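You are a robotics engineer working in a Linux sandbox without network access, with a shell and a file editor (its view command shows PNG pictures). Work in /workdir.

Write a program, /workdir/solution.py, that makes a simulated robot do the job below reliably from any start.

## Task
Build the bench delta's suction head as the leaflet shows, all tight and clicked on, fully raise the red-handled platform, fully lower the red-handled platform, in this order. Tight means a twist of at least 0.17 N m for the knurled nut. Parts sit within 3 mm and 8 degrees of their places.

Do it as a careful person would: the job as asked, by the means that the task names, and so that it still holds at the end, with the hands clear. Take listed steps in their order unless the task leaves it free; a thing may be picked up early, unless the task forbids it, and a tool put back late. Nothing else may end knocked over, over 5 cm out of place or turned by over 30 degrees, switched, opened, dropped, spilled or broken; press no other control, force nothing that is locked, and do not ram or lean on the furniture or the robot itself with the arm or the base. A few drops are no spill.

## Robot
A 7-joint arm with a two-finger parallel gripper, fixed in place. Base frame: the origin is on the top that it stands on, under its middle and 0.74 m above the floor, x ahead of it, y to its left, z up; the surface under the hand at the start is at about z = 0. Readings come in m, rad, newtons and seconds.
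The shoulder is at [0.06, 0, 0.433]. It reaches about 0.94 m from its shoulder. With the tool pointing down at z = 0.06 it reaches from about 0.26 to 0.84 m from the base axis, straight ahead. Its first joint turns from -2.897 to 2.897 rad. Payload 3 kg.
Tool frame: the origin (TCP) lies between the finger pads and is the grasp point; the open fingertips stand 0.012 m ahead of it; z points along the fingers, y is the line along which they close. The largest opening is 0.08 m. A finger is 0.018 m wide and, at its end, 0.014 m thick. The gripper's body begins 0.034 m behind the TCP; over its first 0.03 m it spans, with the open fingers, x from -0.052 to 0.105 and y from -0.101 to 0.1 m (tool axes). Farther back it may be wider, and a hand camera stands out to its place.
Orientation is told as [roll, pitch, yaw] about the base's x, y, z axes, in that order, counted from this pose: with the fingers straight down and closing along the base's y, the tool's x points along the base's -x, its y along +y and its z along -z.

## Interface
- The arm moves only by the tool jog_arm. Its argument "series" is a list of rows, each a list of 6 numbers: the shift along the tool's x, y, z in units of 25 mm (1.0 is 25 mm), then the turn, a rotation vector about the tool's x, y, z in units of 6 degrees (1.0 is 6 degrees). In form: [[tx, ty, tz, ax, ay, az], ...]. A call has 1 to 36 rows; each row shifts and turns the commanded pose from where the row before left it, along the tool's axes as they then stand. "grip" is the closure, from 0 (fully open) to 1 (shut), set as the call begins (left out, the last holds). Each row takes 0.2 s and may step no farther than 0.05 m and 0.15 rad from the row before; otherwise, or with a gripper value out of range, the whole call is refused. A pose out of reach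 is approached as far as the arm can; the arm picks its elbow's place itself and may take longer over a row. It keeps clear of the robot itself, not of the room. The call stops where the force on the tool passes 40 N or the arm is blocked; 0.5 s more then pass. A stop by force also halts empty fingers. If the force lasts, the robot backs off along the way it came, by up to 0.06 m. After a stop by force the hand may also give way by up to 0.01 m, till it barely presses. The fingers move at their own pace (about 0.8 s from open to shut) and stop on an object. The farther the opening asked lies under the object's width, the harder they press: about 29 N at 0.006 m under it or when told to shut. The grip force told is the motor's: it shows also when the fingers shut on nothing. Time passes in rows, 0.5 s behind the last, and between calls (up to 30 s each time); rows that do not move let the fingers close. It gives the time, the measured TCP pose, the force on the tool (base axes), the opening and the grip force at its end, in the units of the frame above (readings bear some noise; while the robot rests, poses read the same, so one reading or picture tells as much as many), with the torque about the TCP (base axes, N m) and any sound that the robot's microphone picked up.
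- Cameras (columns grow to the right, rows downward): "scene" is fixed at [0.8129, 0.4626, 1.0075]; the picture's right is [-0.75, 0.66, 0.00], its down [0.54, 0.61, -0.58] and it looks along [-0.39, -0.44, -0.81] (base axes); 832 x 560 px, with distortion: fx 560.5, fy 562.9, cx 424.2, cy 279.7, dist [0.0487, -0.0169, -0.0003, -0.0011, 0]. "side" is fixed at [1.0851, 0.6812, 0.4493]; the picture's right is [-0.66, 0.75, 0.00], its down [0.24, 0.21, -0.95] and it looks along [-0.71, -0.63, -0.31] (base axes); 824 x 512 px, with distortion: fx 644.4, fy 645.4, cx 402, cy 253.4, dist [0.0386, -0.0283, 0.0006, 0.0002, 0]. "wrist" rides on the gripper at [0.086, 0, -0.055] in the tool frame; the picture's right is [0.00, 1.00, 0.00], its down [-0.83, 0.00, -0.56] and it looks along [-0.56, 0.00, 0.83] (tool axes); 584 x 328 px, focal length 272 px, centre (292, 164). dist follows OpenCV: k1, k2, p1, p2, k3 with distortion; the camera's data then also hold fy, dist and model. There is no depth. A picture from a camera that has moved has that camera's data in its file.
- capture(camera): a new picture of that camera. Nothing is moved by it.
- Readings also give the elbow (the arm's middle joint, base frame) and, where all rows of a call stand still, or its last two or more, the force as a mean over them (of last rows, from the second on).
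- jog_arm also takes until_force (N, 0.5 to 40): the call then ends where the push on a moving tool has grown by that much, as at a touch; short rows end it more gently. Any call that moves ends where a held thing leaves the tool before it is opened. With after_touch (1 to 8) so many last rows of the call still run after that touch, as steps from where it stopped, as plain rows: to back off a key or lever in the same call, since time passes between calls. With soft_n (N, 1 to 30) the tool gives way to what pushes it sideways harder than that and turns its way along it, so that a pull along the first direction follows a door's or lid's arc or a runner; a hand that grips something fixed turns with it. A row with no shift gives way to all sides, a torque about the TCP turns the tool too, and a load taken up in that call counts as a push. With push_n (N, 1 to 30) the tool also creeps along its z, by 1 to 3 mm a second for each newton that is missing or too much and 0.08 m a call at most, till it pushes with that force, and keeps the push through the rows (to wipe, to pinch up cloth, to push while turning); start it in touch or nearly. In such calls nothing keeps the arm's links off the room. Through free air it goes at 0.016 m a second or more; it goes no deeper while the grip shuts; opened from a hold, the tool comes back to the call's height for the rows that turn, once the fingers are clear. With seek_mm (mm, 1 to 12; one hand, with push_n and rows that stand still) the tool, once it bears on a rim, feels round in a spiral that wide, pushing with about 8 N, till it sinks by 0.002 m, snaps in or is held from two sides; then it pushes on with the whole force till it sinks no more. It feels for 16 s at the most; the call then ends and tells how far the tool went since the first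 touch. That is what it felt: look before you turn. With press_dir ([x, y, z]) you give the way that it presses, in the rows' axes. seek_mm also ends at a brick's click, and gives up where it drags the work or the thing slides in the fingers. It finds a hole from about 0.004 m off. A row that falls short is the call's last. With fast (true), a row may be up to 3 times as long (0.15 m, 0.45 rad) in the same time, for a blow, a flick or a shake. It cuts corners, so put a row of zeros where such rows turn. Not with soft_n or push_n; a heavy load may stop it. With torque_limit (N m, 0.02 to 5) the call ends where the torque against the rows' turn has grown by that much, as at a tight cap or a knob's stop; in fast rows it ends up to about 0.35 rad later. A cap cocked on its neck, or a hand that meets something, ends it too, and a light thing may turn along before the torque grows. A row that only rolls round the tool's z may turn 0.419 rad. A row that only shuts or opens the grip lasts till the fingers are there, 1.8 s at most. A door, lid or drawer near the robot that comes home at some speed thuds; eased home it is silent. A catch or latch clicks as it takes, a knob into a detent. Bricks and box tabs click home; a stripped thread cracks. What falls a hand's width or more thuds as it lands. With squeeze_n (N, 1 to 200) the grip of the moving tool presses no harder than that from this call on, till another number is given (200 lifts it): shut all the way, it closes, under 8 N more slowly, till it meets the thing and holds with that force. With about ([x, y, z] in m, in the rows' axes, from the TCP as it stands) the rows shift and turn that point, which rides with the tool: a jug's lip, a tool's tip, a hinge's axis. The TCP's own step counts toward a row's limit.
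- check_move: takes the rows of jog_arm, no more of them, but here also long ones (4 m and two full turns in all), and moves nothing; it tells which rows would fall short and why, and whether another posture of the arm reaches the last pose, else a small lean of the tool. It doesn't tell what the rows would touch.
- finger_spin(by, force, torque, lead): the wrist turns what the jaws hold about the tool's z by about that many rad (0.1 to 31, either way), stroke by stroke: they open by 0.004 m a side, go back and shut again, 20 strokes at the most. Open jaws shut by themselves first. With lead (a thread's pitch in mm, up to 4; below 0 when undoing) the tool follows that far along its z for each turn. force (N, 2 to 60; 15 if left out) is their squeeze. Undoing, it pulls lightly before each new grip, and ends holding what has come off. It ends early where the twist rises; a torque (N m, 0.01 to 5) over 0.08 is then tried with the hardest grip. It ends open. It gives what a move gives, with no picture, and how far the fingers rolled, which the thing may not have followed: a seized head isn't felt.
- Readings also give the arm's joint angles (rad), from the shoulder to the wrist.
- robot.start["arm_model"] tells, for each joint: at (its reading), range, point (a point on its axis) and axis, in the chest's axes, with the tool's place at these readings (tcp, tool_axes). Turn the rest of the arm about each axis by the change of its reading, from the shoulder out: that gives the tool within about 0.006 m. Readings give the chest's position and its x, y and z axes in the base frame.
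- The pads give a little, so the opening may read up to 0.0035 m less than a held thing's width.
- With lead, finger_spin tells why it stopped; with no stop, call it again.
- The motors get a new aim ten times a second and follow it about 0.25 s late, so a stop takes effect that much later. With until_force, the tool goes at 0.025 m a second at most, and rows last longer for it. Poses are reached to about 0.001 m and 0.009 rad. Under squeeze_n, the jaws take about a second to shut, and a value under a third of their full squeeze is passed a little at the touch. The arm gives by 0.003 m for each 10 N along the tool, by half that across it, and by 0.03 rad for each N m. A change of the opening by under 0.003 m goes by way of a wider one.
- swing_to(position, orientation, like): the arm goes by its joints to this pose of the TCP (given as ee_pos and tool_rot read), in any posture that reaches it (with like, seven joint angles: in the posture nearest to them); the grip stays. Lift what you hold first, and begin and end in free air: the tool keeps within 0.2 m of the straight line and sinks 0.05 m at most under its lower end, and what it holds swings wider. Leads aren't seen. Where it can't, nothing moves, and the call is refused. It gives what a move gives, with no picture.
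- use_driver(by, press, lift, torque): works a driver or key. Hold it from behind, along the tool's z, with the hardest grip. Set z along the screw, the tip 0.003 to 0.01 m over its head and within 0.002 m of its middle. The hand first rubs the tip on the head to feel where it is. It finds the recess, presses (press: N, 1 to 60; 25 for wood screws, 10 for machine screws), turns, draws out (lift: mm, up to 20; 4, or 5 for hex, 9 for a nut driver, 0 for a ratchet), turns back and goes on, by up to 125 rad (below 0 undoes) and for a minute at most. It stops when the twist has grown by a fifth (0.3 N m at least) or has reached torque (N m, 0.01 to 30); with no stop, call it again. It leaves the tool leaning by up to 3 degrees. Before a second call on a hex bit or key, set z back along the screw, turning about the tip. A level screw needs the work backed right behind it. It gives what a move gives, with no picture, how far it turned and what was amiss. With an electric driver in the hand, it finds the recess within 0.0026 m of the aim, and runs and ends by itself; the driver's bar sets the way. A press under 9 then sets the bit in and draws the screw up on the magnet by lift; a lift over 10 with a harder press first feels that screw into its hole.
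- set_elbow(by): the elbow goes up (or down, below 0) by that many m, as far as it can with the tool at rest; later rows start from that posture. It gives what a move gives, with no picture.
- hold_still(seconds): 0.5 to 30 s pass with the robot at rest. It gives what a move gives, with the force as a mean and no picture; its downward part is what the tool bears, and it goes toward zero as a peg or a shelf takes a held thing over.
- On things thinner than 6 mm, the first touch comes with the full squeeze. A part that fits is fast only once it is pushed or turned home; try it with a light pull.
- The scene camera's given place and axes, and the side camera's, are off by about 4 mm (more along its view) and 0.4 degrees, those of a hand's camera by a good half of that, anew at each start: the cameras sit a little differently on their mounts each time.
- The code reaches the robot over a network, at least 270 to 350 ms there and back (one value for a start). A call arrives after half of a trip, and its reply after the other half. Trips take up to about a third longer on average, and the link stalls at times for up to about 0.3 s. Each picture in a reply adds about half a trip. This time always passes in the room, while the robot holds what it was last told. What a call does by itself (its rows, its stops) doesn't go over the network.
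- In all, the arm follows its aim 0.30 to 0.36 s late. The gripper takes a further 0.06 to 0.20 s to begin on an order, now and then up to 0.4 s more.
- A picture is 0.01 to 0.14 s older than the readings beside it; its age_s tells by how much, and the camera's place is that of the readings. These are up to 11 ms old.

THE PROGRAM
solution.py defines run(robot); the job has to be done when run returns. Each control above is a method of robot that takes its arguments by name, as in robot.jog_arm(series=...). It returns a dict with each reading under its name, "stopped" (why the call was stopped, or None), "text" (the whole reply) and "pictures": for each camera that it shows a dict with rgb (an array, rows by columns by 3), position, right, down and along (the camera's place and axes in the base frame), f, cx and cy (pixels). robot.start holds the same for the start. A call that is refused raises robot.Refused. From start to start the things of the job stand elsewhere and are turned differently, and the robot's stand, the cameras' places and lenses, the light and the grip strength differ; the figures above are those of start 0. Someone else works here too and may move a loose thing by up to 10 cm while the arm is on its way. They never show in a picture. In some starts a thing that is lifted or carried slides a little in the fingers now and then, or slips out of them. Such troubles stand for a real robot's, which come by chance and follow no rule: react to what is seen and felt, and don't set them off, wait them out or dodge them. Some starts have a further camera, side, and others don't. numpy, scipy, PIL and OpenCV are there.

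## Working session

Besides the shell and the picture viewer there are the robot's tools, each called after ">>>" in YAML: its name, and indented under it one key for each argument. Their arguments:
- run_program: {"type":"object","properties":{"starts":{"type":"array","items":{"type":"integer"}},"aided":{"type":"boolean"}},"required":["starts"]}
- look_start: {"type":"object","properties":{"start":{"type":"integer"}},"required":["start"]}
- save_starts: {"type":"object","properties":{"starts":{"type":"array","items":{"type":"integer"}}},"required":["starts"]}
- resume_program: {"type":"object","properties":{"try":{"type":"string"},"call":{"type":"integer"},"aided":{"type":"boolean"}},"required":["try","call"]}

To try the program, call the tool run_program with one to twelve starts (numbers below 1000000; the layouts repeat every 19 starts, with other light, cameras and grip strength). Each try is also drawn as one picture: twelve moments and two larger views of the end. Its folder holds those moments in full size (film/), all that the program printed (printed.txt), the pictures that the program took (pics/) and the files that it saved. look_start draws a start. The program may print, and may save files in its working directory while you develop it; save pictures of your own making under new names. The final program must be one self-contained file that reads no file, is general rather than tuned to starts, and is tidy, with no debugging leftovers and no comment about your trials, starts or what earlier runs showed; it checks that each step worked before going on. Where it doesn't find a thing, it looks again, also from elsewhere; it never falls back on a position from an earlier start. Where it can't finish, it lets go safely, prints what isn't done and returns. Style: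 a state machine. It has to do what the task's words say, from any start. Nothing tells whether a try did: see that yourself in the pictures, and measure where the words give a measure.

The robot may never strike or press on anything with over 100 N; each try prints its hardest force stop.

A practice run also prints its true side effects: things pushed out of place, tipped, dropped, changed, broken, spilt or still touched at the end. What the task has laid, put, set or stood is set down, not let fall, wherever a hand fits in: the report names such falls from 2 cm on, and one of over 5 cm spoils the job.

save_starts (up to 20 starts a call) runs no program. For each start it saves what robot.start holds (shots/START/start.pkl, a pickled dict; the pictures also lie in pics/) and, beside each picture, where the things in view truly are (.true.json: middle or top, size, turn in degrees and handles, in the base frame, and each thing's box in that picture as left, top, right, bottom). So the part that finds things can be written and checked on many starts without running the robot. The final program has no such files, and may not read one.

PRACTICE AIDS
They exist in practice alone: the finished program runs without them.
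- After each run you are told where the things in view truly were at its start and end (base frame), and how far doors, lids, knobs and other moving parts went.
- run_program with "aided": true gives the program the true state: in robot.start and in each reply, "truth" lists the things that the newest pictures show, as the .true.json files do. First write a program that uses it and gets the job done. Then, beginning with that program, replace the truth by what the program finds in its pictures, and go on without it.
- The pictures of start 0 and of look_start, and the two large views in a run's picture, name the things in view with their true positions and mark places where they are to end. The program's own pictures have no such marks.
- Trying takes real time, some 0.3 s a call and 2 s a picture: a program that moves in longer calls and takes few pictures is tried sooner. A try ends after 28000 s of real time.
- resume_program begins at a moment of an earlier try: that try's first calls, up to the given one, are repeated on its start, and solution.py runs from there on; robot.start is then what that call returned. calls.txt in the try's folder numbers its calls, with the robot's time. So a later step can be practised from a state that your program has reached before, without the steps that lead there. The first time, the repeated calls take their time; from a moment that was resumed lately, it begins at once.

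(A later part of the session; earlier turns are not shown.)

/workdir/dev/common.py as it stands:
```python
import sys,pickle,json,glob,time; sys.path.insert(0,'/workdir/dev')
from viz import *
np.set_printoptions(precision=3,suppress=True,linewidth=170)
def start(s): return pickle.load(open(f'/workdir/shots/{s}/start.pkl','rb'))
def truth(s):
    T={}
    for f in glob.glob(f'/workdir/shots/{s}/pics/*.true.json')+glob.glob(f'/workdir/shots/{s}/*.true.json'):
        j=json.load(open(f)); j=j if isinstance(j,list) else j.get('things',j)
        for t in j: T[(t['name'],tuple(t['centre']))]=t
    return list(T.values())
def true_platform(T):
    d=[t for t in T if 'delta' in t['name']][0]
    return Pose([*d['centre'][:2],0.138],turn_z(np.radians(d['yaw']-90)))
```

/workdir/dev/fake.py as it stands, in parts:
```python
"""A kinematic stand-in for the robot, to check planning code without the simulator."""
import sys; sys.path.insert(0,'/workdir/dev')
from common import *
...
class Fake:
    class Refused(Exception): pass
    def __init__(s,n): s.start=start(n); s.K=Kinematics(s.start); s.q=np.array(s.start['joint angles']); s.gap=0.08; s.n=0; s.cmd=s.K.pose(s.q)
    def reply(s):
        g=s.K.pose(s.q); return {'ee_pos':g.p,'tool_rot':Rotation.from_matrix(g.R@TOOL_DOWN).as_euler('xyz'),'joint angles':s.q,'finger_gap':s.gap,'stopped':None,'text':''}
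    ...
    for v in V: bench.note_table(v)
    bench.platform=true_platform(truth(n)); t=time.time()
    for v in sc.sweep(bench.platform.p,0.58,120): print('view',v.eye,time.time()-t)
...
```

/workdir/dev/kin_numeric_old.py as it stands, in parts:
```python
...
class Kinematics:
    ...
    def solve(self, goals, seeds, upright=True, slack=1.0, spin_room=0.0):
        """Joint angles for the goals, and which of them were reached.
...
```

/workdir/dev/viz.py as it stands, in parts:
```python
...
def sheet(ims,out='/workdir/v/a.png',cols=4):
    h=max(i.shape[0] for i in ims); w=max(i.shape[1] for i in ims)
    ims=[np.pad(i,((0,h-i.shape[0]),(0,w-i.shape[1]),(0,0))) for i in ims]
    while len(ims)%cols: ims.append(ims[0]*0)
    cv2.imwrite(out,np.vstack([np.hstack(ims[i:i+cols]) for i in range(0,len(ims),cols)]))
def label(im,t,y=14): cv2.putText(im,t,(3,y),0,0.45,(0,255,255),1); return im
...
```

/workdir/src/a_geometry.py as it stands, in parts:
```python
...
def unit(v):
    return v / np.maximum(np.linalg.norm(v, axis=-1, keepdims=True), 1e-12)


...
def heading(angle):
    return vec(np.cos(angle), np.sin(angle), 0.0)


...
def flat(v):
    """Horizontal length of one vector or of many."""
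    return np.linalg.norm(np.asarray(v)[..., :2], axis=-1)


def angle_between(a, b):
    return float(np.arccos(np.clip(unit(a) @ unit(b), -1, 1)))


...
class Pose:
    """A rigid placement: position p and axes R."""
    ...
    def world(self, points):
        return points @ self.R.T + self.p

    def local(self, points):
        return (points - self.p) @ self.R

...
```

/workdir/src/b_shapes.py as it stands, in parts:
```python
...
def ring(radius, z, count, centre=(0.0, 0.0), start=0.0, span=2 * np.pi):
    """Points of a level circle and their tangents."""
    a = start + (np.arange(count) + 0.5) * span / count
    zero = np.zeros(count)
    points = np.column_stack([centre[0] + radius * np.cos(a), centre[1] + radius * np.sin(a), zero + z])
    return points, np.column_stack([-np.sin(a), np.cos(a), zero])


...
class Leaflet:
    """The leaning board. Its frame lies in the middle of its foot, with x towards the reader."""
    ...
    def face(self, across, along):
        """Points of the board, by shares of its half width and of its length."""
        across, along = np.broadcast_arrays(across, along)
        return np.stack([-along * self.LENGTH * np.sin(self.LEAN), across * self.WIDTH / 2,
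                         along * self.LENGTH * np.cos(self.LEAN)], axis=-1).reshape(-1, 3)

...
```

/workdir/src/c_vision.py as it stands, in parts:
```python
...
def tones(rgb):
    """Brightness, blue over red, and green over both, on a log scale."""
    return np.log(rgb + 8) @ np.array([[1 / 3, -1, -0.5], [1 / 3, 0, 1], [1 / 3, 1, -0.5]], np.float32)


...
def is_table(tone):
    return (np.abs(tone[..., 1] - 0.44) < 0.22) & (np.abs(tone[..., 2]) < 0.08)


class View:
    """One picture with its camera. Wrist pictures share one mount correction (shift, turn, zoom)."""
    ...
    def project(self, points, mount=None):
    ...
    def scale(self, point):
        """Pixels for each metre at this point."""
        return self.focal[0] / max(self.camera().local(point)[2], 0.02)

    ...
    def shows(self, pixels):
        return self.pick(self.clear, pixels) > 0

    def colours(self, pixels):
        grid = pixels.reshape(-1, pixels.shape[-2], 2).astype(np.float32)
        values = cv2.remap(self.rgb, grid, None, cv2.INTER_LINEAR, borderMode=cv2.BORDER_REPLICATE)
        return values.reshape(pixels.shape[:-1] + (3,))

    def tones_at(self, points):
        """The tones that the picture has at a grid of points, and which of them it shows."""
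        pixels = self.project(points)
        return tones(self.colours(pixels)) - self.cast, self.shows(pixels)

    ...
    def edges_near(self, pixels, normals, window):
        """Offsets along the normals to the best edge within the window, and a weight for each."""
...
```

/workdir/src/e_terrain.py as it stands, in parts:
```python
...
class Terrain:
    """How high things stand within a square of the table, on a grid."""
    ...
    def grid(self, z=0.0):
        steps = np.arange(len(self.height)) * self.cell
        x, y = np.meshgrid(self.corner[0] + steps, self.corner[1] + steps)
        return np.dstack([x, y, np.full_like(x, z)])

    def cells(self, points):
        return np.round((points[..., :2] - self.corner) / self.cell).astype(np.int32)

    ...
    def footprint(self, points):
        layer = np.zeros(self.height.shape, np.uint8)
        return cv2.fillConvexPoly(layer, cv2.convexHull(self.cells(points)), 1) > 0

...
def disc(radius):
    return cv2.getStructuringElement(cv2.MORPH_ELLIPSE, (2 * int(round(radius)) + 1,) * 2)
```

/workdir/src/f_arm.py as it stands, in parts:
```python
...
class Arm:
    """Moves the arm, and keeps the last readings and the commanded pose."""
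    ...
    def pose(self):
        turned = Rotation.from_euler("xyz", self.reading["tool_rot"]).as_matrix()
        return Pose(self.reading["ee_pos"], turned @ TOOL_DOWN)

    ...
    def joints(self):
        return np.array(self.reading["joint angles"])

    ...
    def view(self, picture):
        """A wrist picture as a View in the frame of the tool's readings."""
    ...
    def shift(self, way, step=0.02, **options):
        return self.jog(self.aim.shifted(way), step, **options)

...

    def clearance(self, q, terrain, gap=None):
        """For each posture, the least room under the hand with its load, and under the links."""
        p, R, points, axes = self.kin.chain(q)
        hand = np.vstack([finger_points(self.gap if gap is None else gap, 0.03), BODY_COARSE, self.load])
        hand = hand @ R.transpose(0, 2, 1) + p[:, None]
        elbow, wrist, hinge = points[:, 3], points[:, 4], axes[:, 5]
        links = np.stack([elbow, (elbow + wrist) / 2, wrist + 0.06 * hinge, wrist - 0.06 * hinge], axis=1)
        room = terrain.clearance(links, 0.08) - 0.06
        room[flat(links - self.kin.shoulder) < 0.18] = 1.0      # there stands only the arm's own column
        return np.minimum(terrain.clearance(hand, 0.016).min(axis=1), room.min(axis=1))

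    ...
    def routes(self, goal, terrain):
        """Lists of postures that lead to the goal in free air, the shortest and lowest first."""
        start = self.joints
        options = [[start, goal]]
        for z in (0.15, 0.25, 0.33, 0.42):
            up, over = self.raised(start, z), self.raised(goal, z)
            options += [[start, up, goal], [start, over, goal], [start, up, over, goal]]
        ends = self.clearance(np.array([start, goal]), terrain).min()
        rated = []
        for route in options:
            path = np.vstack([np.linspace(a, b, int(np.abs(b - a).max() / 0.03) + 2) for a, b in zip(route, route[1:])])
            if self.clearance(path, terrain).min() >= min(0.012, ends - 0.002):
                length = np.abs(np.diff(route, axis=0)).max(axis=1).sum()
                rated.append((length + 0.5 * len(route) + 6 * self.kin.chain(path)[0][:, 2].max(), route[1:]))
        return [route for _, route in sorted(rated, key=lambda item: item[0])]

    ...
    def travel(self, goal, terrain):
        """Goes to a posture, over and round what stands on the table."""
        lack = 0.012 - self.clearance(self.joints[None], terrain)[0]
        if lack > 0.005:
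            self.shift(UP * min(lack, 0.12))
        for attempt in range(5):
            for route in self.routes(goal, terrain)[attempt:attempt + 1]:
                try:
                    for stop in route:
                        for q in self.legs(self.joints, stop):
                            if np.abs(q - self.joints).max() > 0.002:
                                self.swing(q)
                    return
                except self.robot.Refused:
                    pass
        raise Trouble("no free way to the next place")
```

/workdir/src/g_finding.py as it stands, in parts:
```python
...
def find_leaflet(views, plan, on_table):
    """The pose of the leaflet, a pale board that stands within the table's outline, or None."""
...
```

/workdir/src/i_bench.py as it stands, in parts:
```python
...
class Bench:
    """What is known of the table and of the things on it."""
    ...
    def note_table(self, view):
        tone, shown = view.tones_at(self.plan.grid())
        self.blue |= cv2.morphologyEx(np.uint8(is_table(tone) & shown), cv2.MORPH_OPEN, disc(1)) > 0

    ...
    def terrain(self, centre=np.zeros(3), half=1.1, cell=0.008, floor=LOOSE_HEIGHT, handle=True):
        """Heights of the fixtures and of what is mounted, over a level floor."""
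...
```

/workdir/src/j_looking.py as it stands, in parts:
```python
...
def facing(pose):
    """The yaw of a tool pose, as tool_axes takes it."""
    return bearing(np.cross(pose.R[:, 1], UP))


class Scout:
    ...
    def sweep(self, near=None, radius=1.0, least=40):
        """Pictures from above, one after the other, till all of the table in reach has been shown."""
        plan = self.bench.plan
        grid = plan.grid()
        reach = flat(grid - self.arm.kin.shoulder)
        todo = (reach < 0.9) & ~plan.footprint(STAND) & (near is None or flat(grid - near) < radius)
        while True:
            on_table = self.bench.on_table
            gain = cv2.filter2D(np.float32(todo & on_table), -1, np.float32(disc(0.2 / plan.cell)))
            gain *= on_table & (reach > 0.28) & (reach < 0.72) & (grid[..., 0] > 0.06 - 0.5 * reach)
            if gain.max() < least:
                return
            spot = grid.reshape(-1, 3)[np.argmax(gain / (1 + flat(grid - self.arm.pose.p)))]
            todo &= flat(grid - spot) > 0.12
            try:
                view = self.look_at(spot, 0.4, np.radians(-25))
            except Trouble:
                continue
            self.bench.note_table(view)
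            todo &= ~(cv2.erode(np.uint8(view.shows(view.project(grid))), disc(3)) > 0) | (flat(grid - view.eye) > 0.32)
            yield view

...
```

View /workdir/v/a.png

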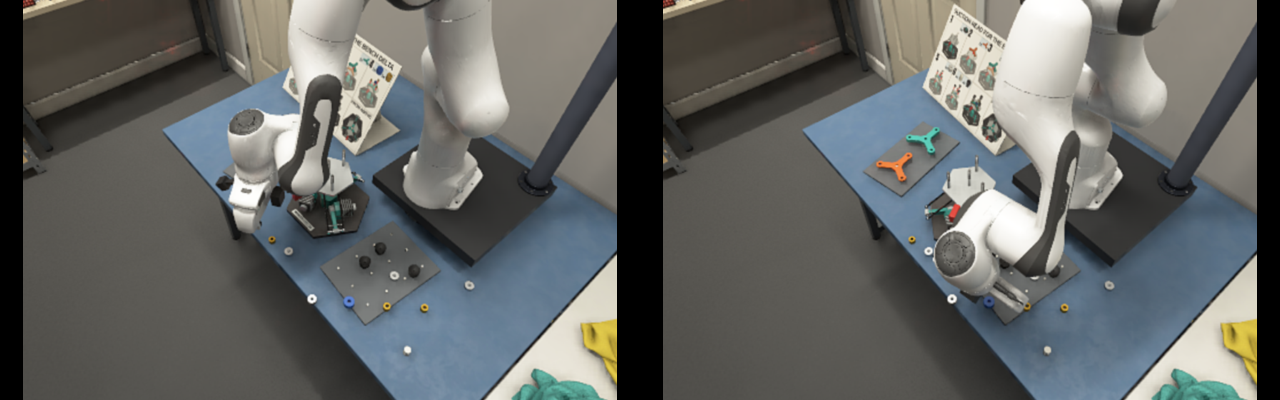

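```bash
cd /workdir; cat runs/015_start16/printed.txt; ls runs/015_start16/film; cat > dev/t6.py <<'E'
import sys; sys.path.insert(0,'/workdir/dev')
from fake import *
d=pickle.load(open('/workdir/runs/015_start9/data.pkl','rb'))
r=Fake(9); arm=Arm(r); b=Bench(); b.platform=Pose(*d['platform']); b.leaflet=Pose(*d['leaflet']); b.surveyed=True; T=b.terrain()
L={l['tag']:l for l in d['log']}
q0=np.array(L['B brass filter 12']['reading']['joint angles']); q1=np.array(L['A knurled nut 11']['reading']['joint angles'])
print(arm.clearance(np.array([q0,q1]),T), np.degrees(facing(arm.kin.pose(q0))))
r.q=q0; r.cmd=r.K.pose(q0); arm.reading=r.reply(); arm.aim=arm.pose
lack=0.012-arm.clearance(q0[None],T)[0]; arm.shift(UP*min(lack,0.12)); print(lack,arm.clearance(arm.joints[None],T))
print(arm.clearance(np.linspace(arm.joints,q1,20),T))
E
python dev/t6.py; python - <<'E'
import cv2,numpy as np,glob
f=sorted(glob.glob('/workdir/runs/015_start16/film/*.png'))[1:3]
cv2.imwrite('/workdir/v/a.png',np.hstack([cv2.imread(x) for x in f]))
E
```

```text
swing_to the force on the tool passed its limit at 40 N (the readings are from after the 
swing_to the force on the tool passed its limit at 40 N (the readings are from after the 
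swing_to the force on the tool passed its limit at 40 N (the readings are from after the 
6 views; plat [0.456  0.0535 0.1369] leaflet [-0.1875 -0.3126 -0.1369] mount [-0.8053 -0.2595  2.1613 -0.0527  0.8869  3.0145 -3.405 ] [0.85 1.  ]
refused 0 rt 234
00_0s.png
01_15s.png
02_32s.png
03_48s.png
04_61s.png
05_75s.png
06_98s.png
07_115s.png
08_130s.png
09_147s.png
10_180s.png
11_197s.png
[-0.005  0.083] 123.94415358609973
0.016618231830495756 [0.012]
[ 0.012 -0.017 -0.015 -0.012 -0.01  -0.006  0.048  0.048  0.049  0.05   0.051  0.052  0.054  0.057  0.06   0.063  0.068  0.072  0.078  0.083]
```

View /workdir/v/a.png

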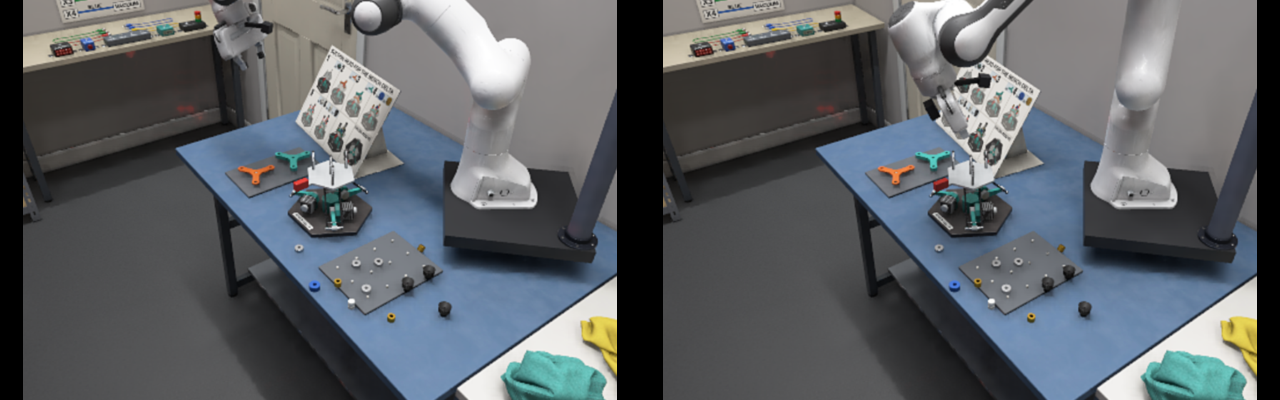

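```bash
cd /workdir; cat > dev/t7.py <<'E'
import sys; sys.path.insert(0,'/workdir/dev')
from fake import *
import os
ims=[]
for n in range(19):
    r=Fake(n); arm=Arm(r); b=Bench(); P=r.start['pictures']; V=[View(P[c]) for c in ('scene',) if c in P]+[arm.view(P['wrist'])]
    for v in V: b.note_table(v)
    t0=b.on_table
    f=f'/workdir/runs/015_start{n}/data.pkl'
    if os.path.exists(f):
        d=pickle.load(open(f,'rb'))
        for l in d['log']:
            if l['tag']=='survey': b.note_table(View(l['pic'],cast=arm.cast))
    im=np.zeros(t0.shape+(3,),np.uint8); im[b.on_table]=(90,60,30); im[t0]=(160,100,60); im[b.plan.footprint(STAND)]=(40,40,40)
    for t in truth(n):
        c=b.plan.cells(np.array(t['centre'])); cv2.circle(im,tuple(map(int,c)),10 if 'delta' in t['name'] else 4 if 'star' in t['name'] else 1,(0,255,255),1)
    p=true_platform(truth(n)); cv2.line(im,tuple(map(int,b.plan.cells(p.p))),tuple(map(int,b.plan.cells(p.world(vec(0.15,0,0))))),(0,0,255),1)
    lf=find_leaflet(V,b.plan,b.on_table)
    if lf: cv2.polylines(im,[b.plan.cells(lf.world(Leaflet().face(vec(-1,1,1,-1),vec(0,0,1,1))))],True,(255,255,255))
    ims.append(label(np.ascontiguousarray(im[::-1]),str(n)))
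sheet(ims,cols=5)
E
python dev/t7.py; python - <<'E'
import cv2,numpy as np
ims=[cv2.resize(cv2.imread(f'/workdir/shots/{n}/pics/000_scene.png'),None,fx=0.45,fy=0.45,interpolation=cv2.INTER_AREA) for n in (6,12,13,17,8,14)]
cv2.imwrite('/workdir/v/b.png',np.vstack([np.hstack(ims[:3]),np.hstack(ims[3:])]))
E
```

```text
(no output)
```

View /workdir/v/a.png

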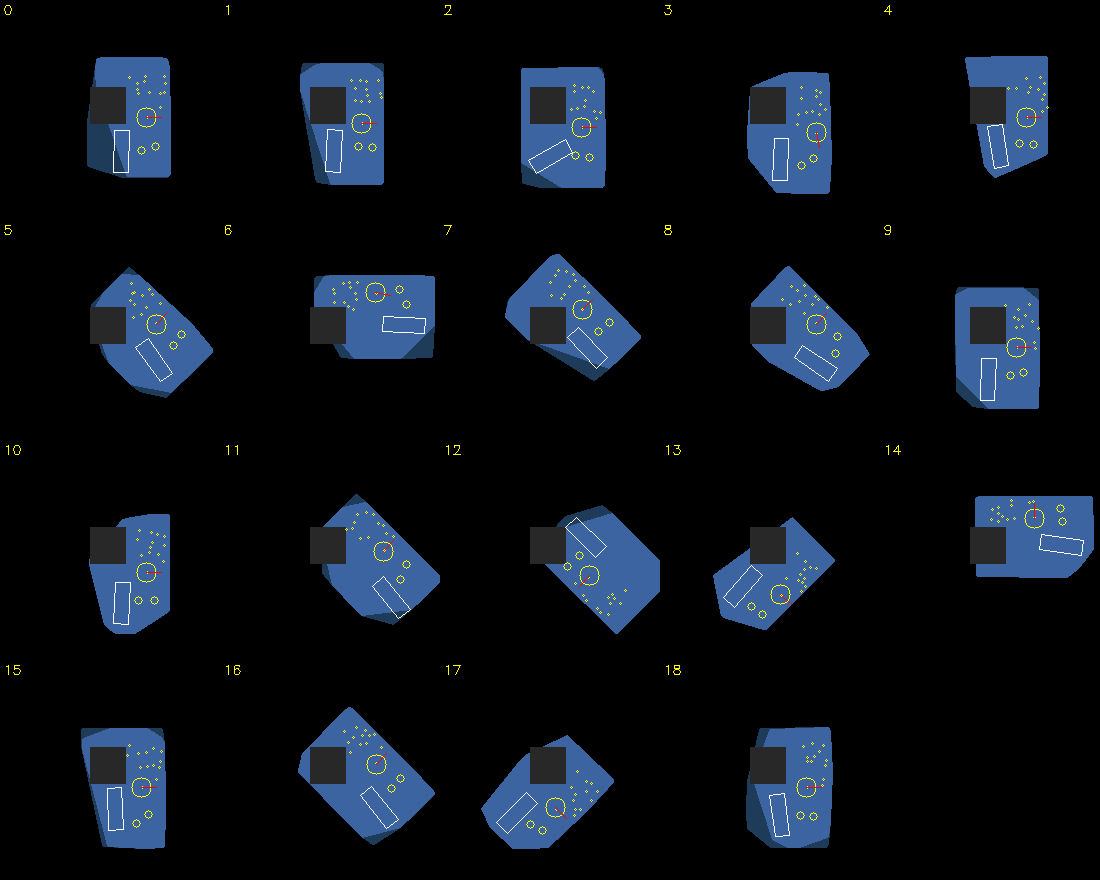

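View /workdir/v/b.png

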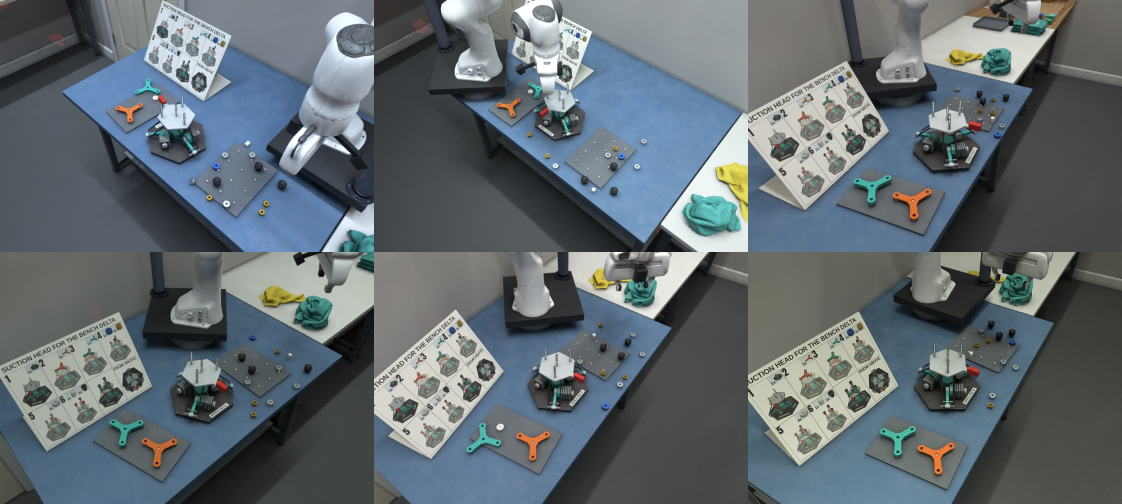

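```bash
cd /workdir; python - <<'E'
s=open('src/f_arm.py').read()
s=s.replace('''    def clearance(self, q, terrain, gap=None):''','''    def clearance(self, q, terrain, gap=None, margin=0.024):''')
s=s.replace('''        room = terrain.clearance(links, 0.08) - 0.06''','''        room = terrain.clearance(links, 0.064 + margin) - 0.06''')
s=s.replace('''terrain.clearance(hand, 0.016).min(axis=1)''','''terrain.clearance(hand, margin).min(axis=1)''')
s=s.replace('''        ends = self.clearance(np.array([start, goal]), terrain).min()
''','')
s=s.replace('''            if self.clearance(path, terrain).min() >= min(0.012, ends - 0.002):''','''            if self.clearance(path, terrain, margin=0.016).min() >= 0.005:''')
s=s.replace('''        if lack > 0.005:
            self.shift(UP * min(lack, 0.12))''','''        if lack > 0.005:
            self.shift(UP * min(lack, 0.2))''')
open('src/f_arm.py','w').write(s)
s=open('src/j_looking.py').read()
s=s.replace('''            gain *= on_table & (reach > 0.28) & (reach < 0.72) & (grid[..., 0] > 0.06 - 0.5 * reach)''','''            gain *= (cv2.erode(np.uint8(on_table), disc(0.15 / plan.cell)) > 0) & (reach > 0.28) & (reach < 0.72)''')
open('src/j_looking.py','w').write(s)
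E
cat > dev/data.py <<'E'
import sys; sys.path.insert(0,'/workdir/dev')
from fake import *
KIND={'star gasket':'gasket','star manifold':'manifold','brass filter':'filter','blue ejector':'ejector','knurled nut':'nut','small suction cup':'cup','white muffler':'muffler'}
def runs(pat='015'): return sorted(glob.glob(f'/workdir/runs/{pat}_start*/data.pkl'),key=lambda f:int(f.split('start')[1].split('/')[0]))
class Data:
    def __init__(s,f):
        s.n=int(f.split('start')[1].split('/')[0]); d=s.d=pickle.load(open(f,'rb'))
        class R: start=d['start']
        s.arm=Arm(R); s.arm.mount[:]=d['mount']; s.bench=Bench(); s.bench.platform=Pose(*d['platform']); s.bench.leaflet=Pose(*d['leaflet']); s.bench.surveyed=True
        s.log=d['log']
        for l in s.log:
            s.arm.reading=l['reading']; l['view']=s.arm.view(l['pic'])
        s.survey=[l['view'] for l in s.log if l['tag']=='survey']; s.cal=[l['view'] for l in s.log if l['tag']=='cal']
        s.pairs=[]
        for a,b in zip(s.log,s.log[1:]):
            if a['tag'][0]=='A' and b['tag'][0]=='B':
                name=a['tag'][2:].rsplit(' ',1)[0]; t=min([u for u in b['truth'] if u['name']==name],key=lambda u:flat(np.array(u['centre'])-b['target']))
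                s.pairs.append((KIND[name],t,a['view'],b['view']))
        P=d['start']['pictures']; s.fixed=[View(P[c]) for c in ('scene','side') if c in P]
        for v in s.fixed[:1]+s.survey: s.bench.note_table(v)
def crop(v,p,half=0.03,size=120,gamma=0.8):
    c=v.project(np.array(p)); k=size/(2*half*v.scale(np.array(p))); M=np.array([[k,0,size/2-k*c[0]],[0,k,size/2-k*c[1]]])
    im=cv2.warpAffine(v.rgb[...,::-1],M,(size,size),flags=cv2.INTER_CUBIC); return (255*(np.clip(im,0,255)/255)**gamma).astype(np.uint8)
E
cat > dev/t8.py <<'E'
from data import *
ims=[]
for f in runs():
    D=Data(f)
    for kind,t,a,b in D.pairs:
        if kind in('gasket','manifold'): continue
        if t.get('tilt',0) or (D.n in(0,) ): ims+= [label(crop(a,t['centre'],0.026,130),f"{D.n} {kind} {t.get('tilt')}"),crop(b,t['centre'],0.026,130)]
    if D.n==0: print(D.pairs[0][1])
sheet(ims,cols=10)
E
cd dev; python t8.py
```

```text
{'name': 'knurled nut', 'centre': [0.504, 0.017, 0.007], 'size': [0.024, 0.024, 0.013], 'yaw': -147.0, 'tilt': 0, 'foot_top_z': [0.0, 0.013]}
```

View /workdir/v/a.png

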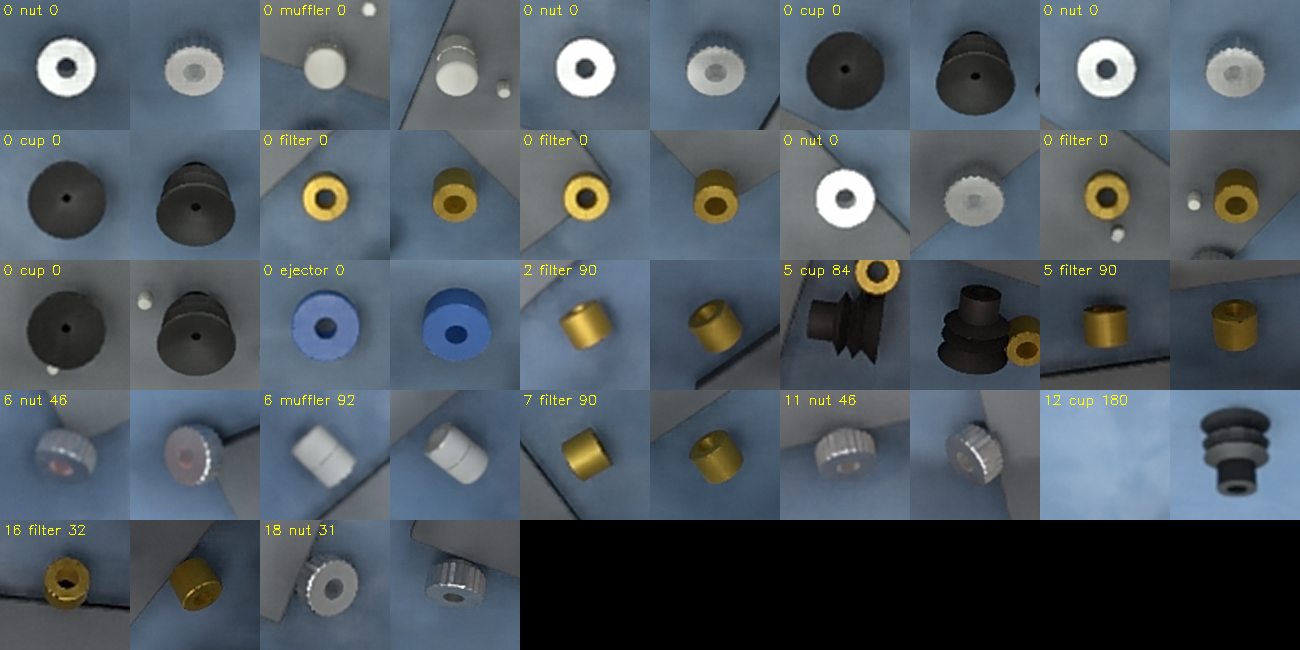

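```bash
cd /workdir/dev; cat > t9.py <<'E'
from data import *
ims=[]
for f in runs():
    D=Data(f)
    if D.n not in (6,11,16,15,12,7): continue
    c=np.mean([t['centre'] for k,t,_,_ in D.pairs if k not in('gasket','manifold')],axis=0)
    v=min(D.survey,key=lambda v:flat(v.eye-c)); T=Terrain(c,0.27,0.0014); g=T.grid(0.012); px=v.project(g)
    im=(v.colours(px)*v.shows(px)[...,None])[::-1,:,::-1]; ims.append(label(np.ascontiguousarray(im).astype(np.uint8),str(D.n)))
sheet(ims,cols=3)
E
python t9.py
```

```text
(no output)
```

View /workdir/v/a.png

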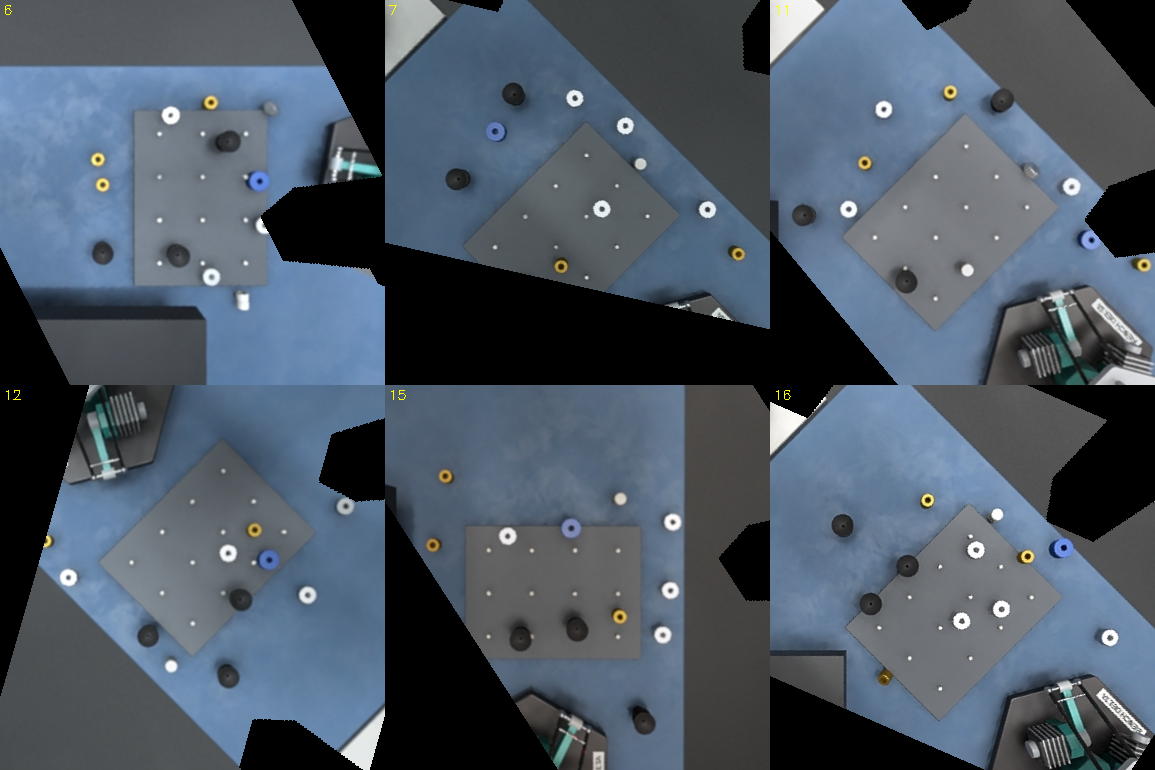

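```bash
cd /workdir/dev; cat > t10.py <<'E'
from data import *
from collections import defaultdict
S=defaultdict(list)
for f in runs():
    D=Data(f)
    for k,t,a,b in D.pairs:
        c=np.array(t['centre'])
        if k in('gasket','manifold'): c=c-0.013*heading(np.radians(t['yaw']+90))
        for nm,vs in (('s',D.survey),('a',[a]),('b',[b])):
          for v in vs:
            tt=tones(v.rgb)-v.cast; tab=is_table(tt)
            if flat(v.eye-c)>0.32 or tab.sum()<500: continue
            r={'cup':0.009,'muffler':0.005,'filter':0.0065,'nut':0.008,'ejector':0.009}.get(k,0.011)
            p=ring(r,0,16)[0]+c+UP*t['size'][2]*0.3; tone,sh=v.tones_at(p)
            if sh.all():
                S[k,nm].append(np.median(tone.reshape(-1,3),axis=0)-vec(np.median(tt[...,0][tab]),0,0)); S['table',nm].append(np.median(tt[tab],axis=0))
for k in sorted(S):
    A=np.array(S[k]); print(k,len(A),*[np.round(np.percentile(A[:,i],[0,10,50,90,100]),2) for i in range(3)])
E
python t10.py
```

```text
('cup', 'a') 36 [-1.44 -1.38 -1.24 -0.95  0.13] [-0.05 -0.03 -0.02 -0.    0.32] [-0.02 -0.01 -0.    0.    0.  ]
('cup', 'b') 36 [-1.61 -1.43 -1.19 -1.03 -0.71] [-0.05 -0.04 -0.02 -0.    0.23] [-0.02 -0.01 -0.    0.    0.01]
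('cup', 's') 74 [-1.38 -0.97 -0.86 -0.74  0.2 ] [-0.04 -0.03 -0.01  0.01  0.39] [-0.03 -0.01 -0.    0.    0.  ]
('ejector', 'a') 12 [-0.33 -0.29 -0.09  0.15  0.16] [0.46 0.48 0.57 0.65 0.66] [-0.1  -0.1  -0.09 -0.09 -0.09]
('ejector', 'b') 12 [-0.5  -0.36 -0.18 -0.07 -0.04] [0.58 0.82 0.93 0.99 1.  ] [-0.09 -0.08 -0.07 -0.06 -0.05]
('ejector', 's') 27 [-0.06  0.01  0.21  0.36  0.42] [0.39 0.45 0.62 0.84 0.93] [-0.1  -0.09 -0.09 -0.07 -0.05]
('filter', 'a') 36 [-0.94 -0.22  0.04  0.32  0.36] [-1.24 -1.19 -1.12 -1.07 -1.06] [0.32 0.32 0.34 0.35 0.38]
('filter', 'b') 36 [-0.68 -0.52 -0.23 -0.02  0.27] [-1.29 -1.22 -1.18 -1.13 -1.06] [0.31 0.33 0.36 0.37 0.38]
('filter', 's') 70 [-0.73 -0.08  0.32  0.48  0.55] [-1.15 -0.92 -0.82 -0.65 -0.49] [0.19 0.22 0.25 0.27 0.36]
('gasket', 'a') 12 [-0.46 -0.41 -0.34 -0.05 -0.  ] [-1.33 -1.32 -1.15 -1.1  -1.1 ] [-0.06 -0.05 -0.04  0.01  0.01]
('gasket', 'b') 12 [-0.42 -0.41 -0.38 -0.26 -0.22] [-1.4  -1.36 -1.3  -1.23 -1.18] [-0.04 -0.02  0.    0.02  0.02]
('gasket', 's') 21 [-0.09 -0.04  0.03  0.12  0.15] [-1.22 -1.19 -1.15 -1.09 -1.  ] [-0.06 -0.05 -0.02  0.01  0.01]
('manifold', 'a') 12 [-0.38 -0.24 -0.11  0.11  0.39] [0.37 0.41 0.47 0.57 0.64] [0.22 0.25 0.29 0.34 0.39]
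('manifold', 'b') 12 [-0.15 -0.07 -0.03 -0.    0.29] [0.5  0.51 0.55 0.6  0.62] [0.3  0.31 0.33 0.35 0.36]
('manifold', 's') 24 [-0.01  0.14  0.29  0.41  0.43] [0.35 0.35 0.49 0.63 0.67] [0.21 0.22 0.28 0.36 0.39]
('muffler', 'a') 12 [0.13 0.31 0.39 0.54 0.58] [-0.08 -0.08 -0.06 -0.05 -0.04] [-0.01  0.01  0.01  0.02  0.02]
('muffler', 'b') 12 [0.3  0.32 0.52 0.62 0.67] [-0.07 -0.07 -0.05 -0.04 -0.03] [0.01 0.01 0.01 0.02 0.02]
('muffler', 's') 28 [0.54 0.6  0.7  0.78 0.84] [-0.09 -0.05 -0.03  0.    0.04] [-0.    0.    0.01  0.01  0.01]
('nut', 'a') 48 [-0.38  0.53  0.77  0.84  0.95] [-0.09 -0.04  0.01  0.04  0.11] [-0.02 -0.01 -0.    0.    0.01]
('nut', 'b') 48 [-0.24  0.21  0.38  0.61  0.85] [-0.07 -0.03 -0.01  0.02  0.19] [-0.04 -0.01 -0.    0.    0.01]
('nut', 's') 99 [-0.1   0.58  0.74  0.85  0.92] [-0.09 -0.03  0.01  0.05  0.11] [-0.02 -0.01 -0.    0.    0.01]
('table', 'a') 168 [4.4  4.51 4.69 4.89 5.04] [0.38 0.39 0.4  0.41 0.42] [0.   0.   0.   0.01 0.01]
('table', 'b') 168 [4.3  4.45 4.64 4.85 5.01] [0.38 0.4  0.41 0.42 0.43] [0.   0.   0.01 0.01 0.01]
('table', 's') 343 [4.55 4.65 4.78 4.92 5.  ] [0.38 0.39 0.4  0.41 0.41] [0.   0.   0.   0.01 0.01]
```

```bash
cd /workdir/dev; cat > t11.py <<'E'
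from data import *
ims=[]
for f in runs():
    D=Data(f)
    if D.n not in (0,6,11,12,15): continue
    k,t,a,b=[p for p in D.pairs if p[0]=='manifold'][0]
    ims+=[label(crop(a,t['centre'],0.11,270),str(D.n)),crop(b,t['centre'],0.11,270)]
sheet(ims,cols=4)
E
python t11.py
```

```text
(no output)
```

View /workdir/v/a.png

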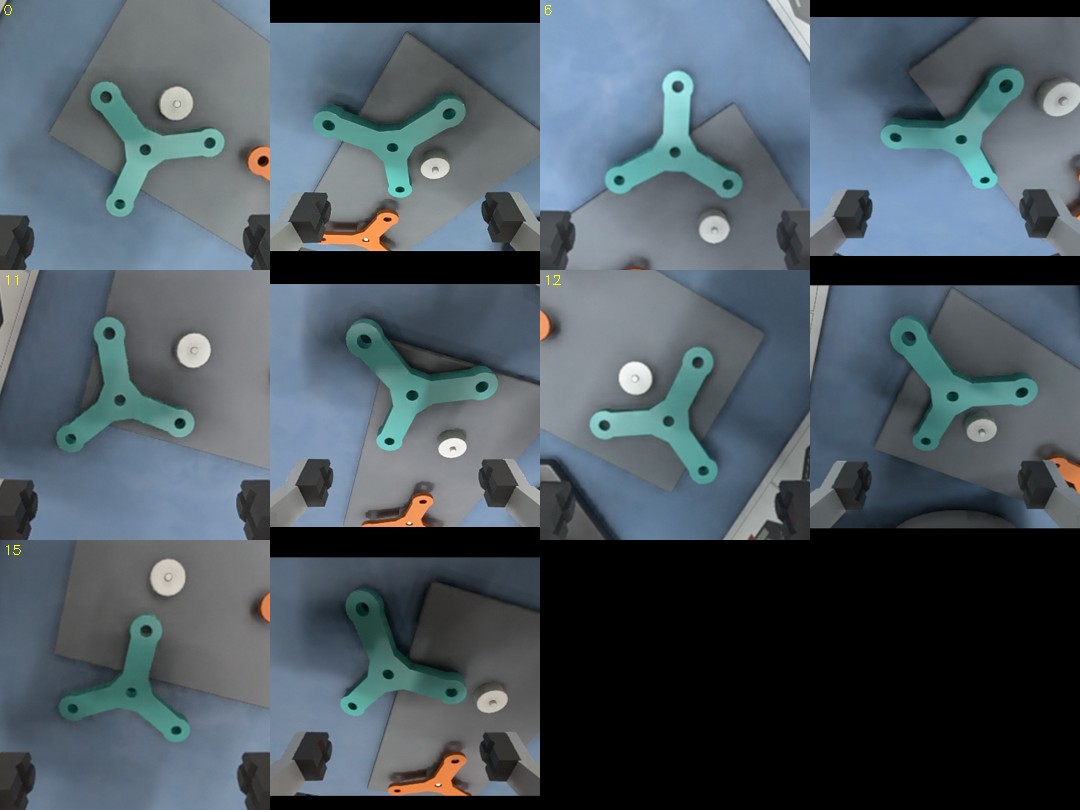

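```bash
cd /workdir/dev; cat > t12.py <<'E'
from data import *
DS=[Data(f) for f in runs()]
def rimfit(kind,rims):
    sh=SHAPES[kind]; acc={i:[] for i in range(len(rims))}
    for D in DS:
        for k,t,a,b in D.pairs:
            if k!=kind or t['tilt']: continue
            base=0.008 if t['foot_top_z'][0]>0.004 else 0.0
            P=Pose(vec(*t['centre'][:2],base+sh.height/2)); P=fit(sh,P,[a,b],vec(.003,.003,0,0,0,0),(3,2,1.5))
            for v in (a,b):
                eye=P.local(v.eye)
                for i,(r,z) in enumerate(rims):
                    pts,tan=ring(r/1000,z/1000-sh.height/2,40)
                    steps=vec(0.0006,0.0015,0.003,0.005,0.008,0.012,0.017,0.023)[:,None,None]; sight=pts+steps*unit(eye-pts)
                    seen=~(flat(sight)<np.interp(sight[...,2],sh.levels,sh.radii,left=0,right=0)-0.0003).any(axis=0)
                    pts,tan=pts[seen],tan[seen]
                    if len(pts)<3: continue
                    px=v.project(P.world(pts)); al=unit(v.project(P.world(pts+1e-4*tan))-px); n=al[:,::-1]*vec(-1,1)
                    o,w=v.edges_near(px,n,3)
                    J=np.column_stack([np.sum((v.project(P.world(pts+1e-4*d))-px)*n,axis=1)*10 for d in (unit(pts*vec(1,1,0)),UP)])
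                    acc[i].append(np.column_stack([J,o,w]))
    for i,rim in enumerate(rims):
        if not acc[i]: print(kind,rim,'hidden'); continue
        A=np.vstack(acc[i]); x=np.zeros(2)
        for s in (3,2,1,0.7,0.7):
            w=A[:,3]/(1+((A[:,2]-A[:,:2]@x)/s)**2); x=np.linalg.solve(A[:,:2].T@(A[:,:2]*w[:,None])+np.eye(2)*1e-3,A[:,:2].T@(w*A[:,2]))
        print(kind,rim,'->',np.round(rim+x,2),'n',len(A),'w %.2f'%A[:,3].mean(),'inl %.2f'%np.mean((abs(A[:,2]-A[:,:2]@x)<0.8)&(A[:,3]>0.1)))
rimfit('nut',[(11.7,0),(11.7,3),(11.7,13),(4.2,13)])
rimfit('filter',[(8.8,0),(8.8,14),(4.5,14)])
rimfit('ejector',[(13.4,0),(13.4,14),(4.5,14)])
rimfit('muffler',[(8,0),(8,9),(8,21),(7,22)])
rimfit('cup',[(7.5,0),(12.5,13),(13.5,20),(14.8,28.4),(1.8,23)])
E
python t12.py
```

```text
nut (11.7, 0) -> [10.48 -2.64] n 1860 w 0.81 inl 0.33
nut (11.7, 3) -> [10.68  1.69] n 1870 w 0.81 inl 0.48
nut (11.7, 13) -> [11.35 12.41] n 3600 w 0.98 inl 0.91
nut (4.2, 13) -> [ 4.1  12.79] n 3600 w 0.94 inl 0.87
filter (8.8, 0) -> [ 8.55 -0.12] n 1386 w 0.97 inl 0.67
filter (8.8, 14) -> [ 8.65 13.08] n 2560 w 0.97 inl 0.96
filter (4.5, 14) -> [ 4.28 13.66] n 2560 w 0.99 inl 0.99
ejector (13.4, 0) -> [13.11 -0.17] n 479 w 0.96 inl 0.71
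ejector (13.4, 14) -> [13.17 13.02] n 960 w 0.92 inl 0.91
ejector (4.5, 14) -> [ 4.28 13.59] n 960 w 0.99 inl 0.97
muffler (8, 0) -> [ 7.54 -0.54] n 483 w 0.77 inl 0.67
muffler (8, 9) -> [7.73 8.43] n 483 w 0.91 inl 0.54
muffler (8, 21) -> [ 7.83 20.27] n 880 w 0.98 inl 0.98
muffler (7, 22) -> [ 7.79 20.31] n 880 w 0.97 inl 0.97
cup (7.5, 0) -> [8.78 2.74] n 658 w 0.90 inl 0.70
cup (12.5, 13) -> [13.28 13.26] n 1207 w 0.95 inl 0.70
cup (13.5, 20) -> [14.09 19.81] n 1088 w 0.88 inl 0.61
cup (14.8, 28.4) -> [14.76 28.24] n 2720 w 0.96 inl 0.68
cup (1.8, 23) hidden
```

```bash
cd /workdir; ls runs/01[0-4]*/c*nut*.png | head; cd dev; cat > t13.py <<'E'
from data import *
ims=[]
for f in sorted(glob.glob('/workdir/runs/01[0-4]*/c*held_nut*.png'))[:2]:
    im=cv2.imread(f); ims.append(cv2.resize(im[150:300,217:367],None,fx=2,fy=2,interpolation=cv2.INTER_CUBIC))
for f in runs():
    D=Data(f)
    for k,t,a,b in D.pairs:
        if k=='nut' and D.n in (18,11) and t['tilt']: ims.append(crop(b,t['centre'],0.02,300))
    if D.n in (2,9):
        best=max([(angle_between(v.eye-np.array(t['centre']),UP)+v.scale(np.array(t['centre']))/2500,i,j) for i,(k,t,_,_) in enumerate(D.pairs) if k=='nut' for j,l in enumerate(D.log) for v in [l['view']] if cv2.erode(v.clear,disc(20))[tuple(np.clip(v.project(np.array(t['centre'])).astype(int),0,v.size-1)[::-1])]])
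        ims.append(crop(D.log[best[2]]['view'],D.pairs[best[1]][1]['centre'],0.02,300))
sheet(ims,cols=3)
E
python t13.py
```

```text
runs/011_start0/c008_nut.png
runs/011_start0/c009_held_nut.png
runs/011_start0/c010_nut_on.png
runs/013_start0/c000_nut.png
runs/013_start0/c001_held_nut.png
```

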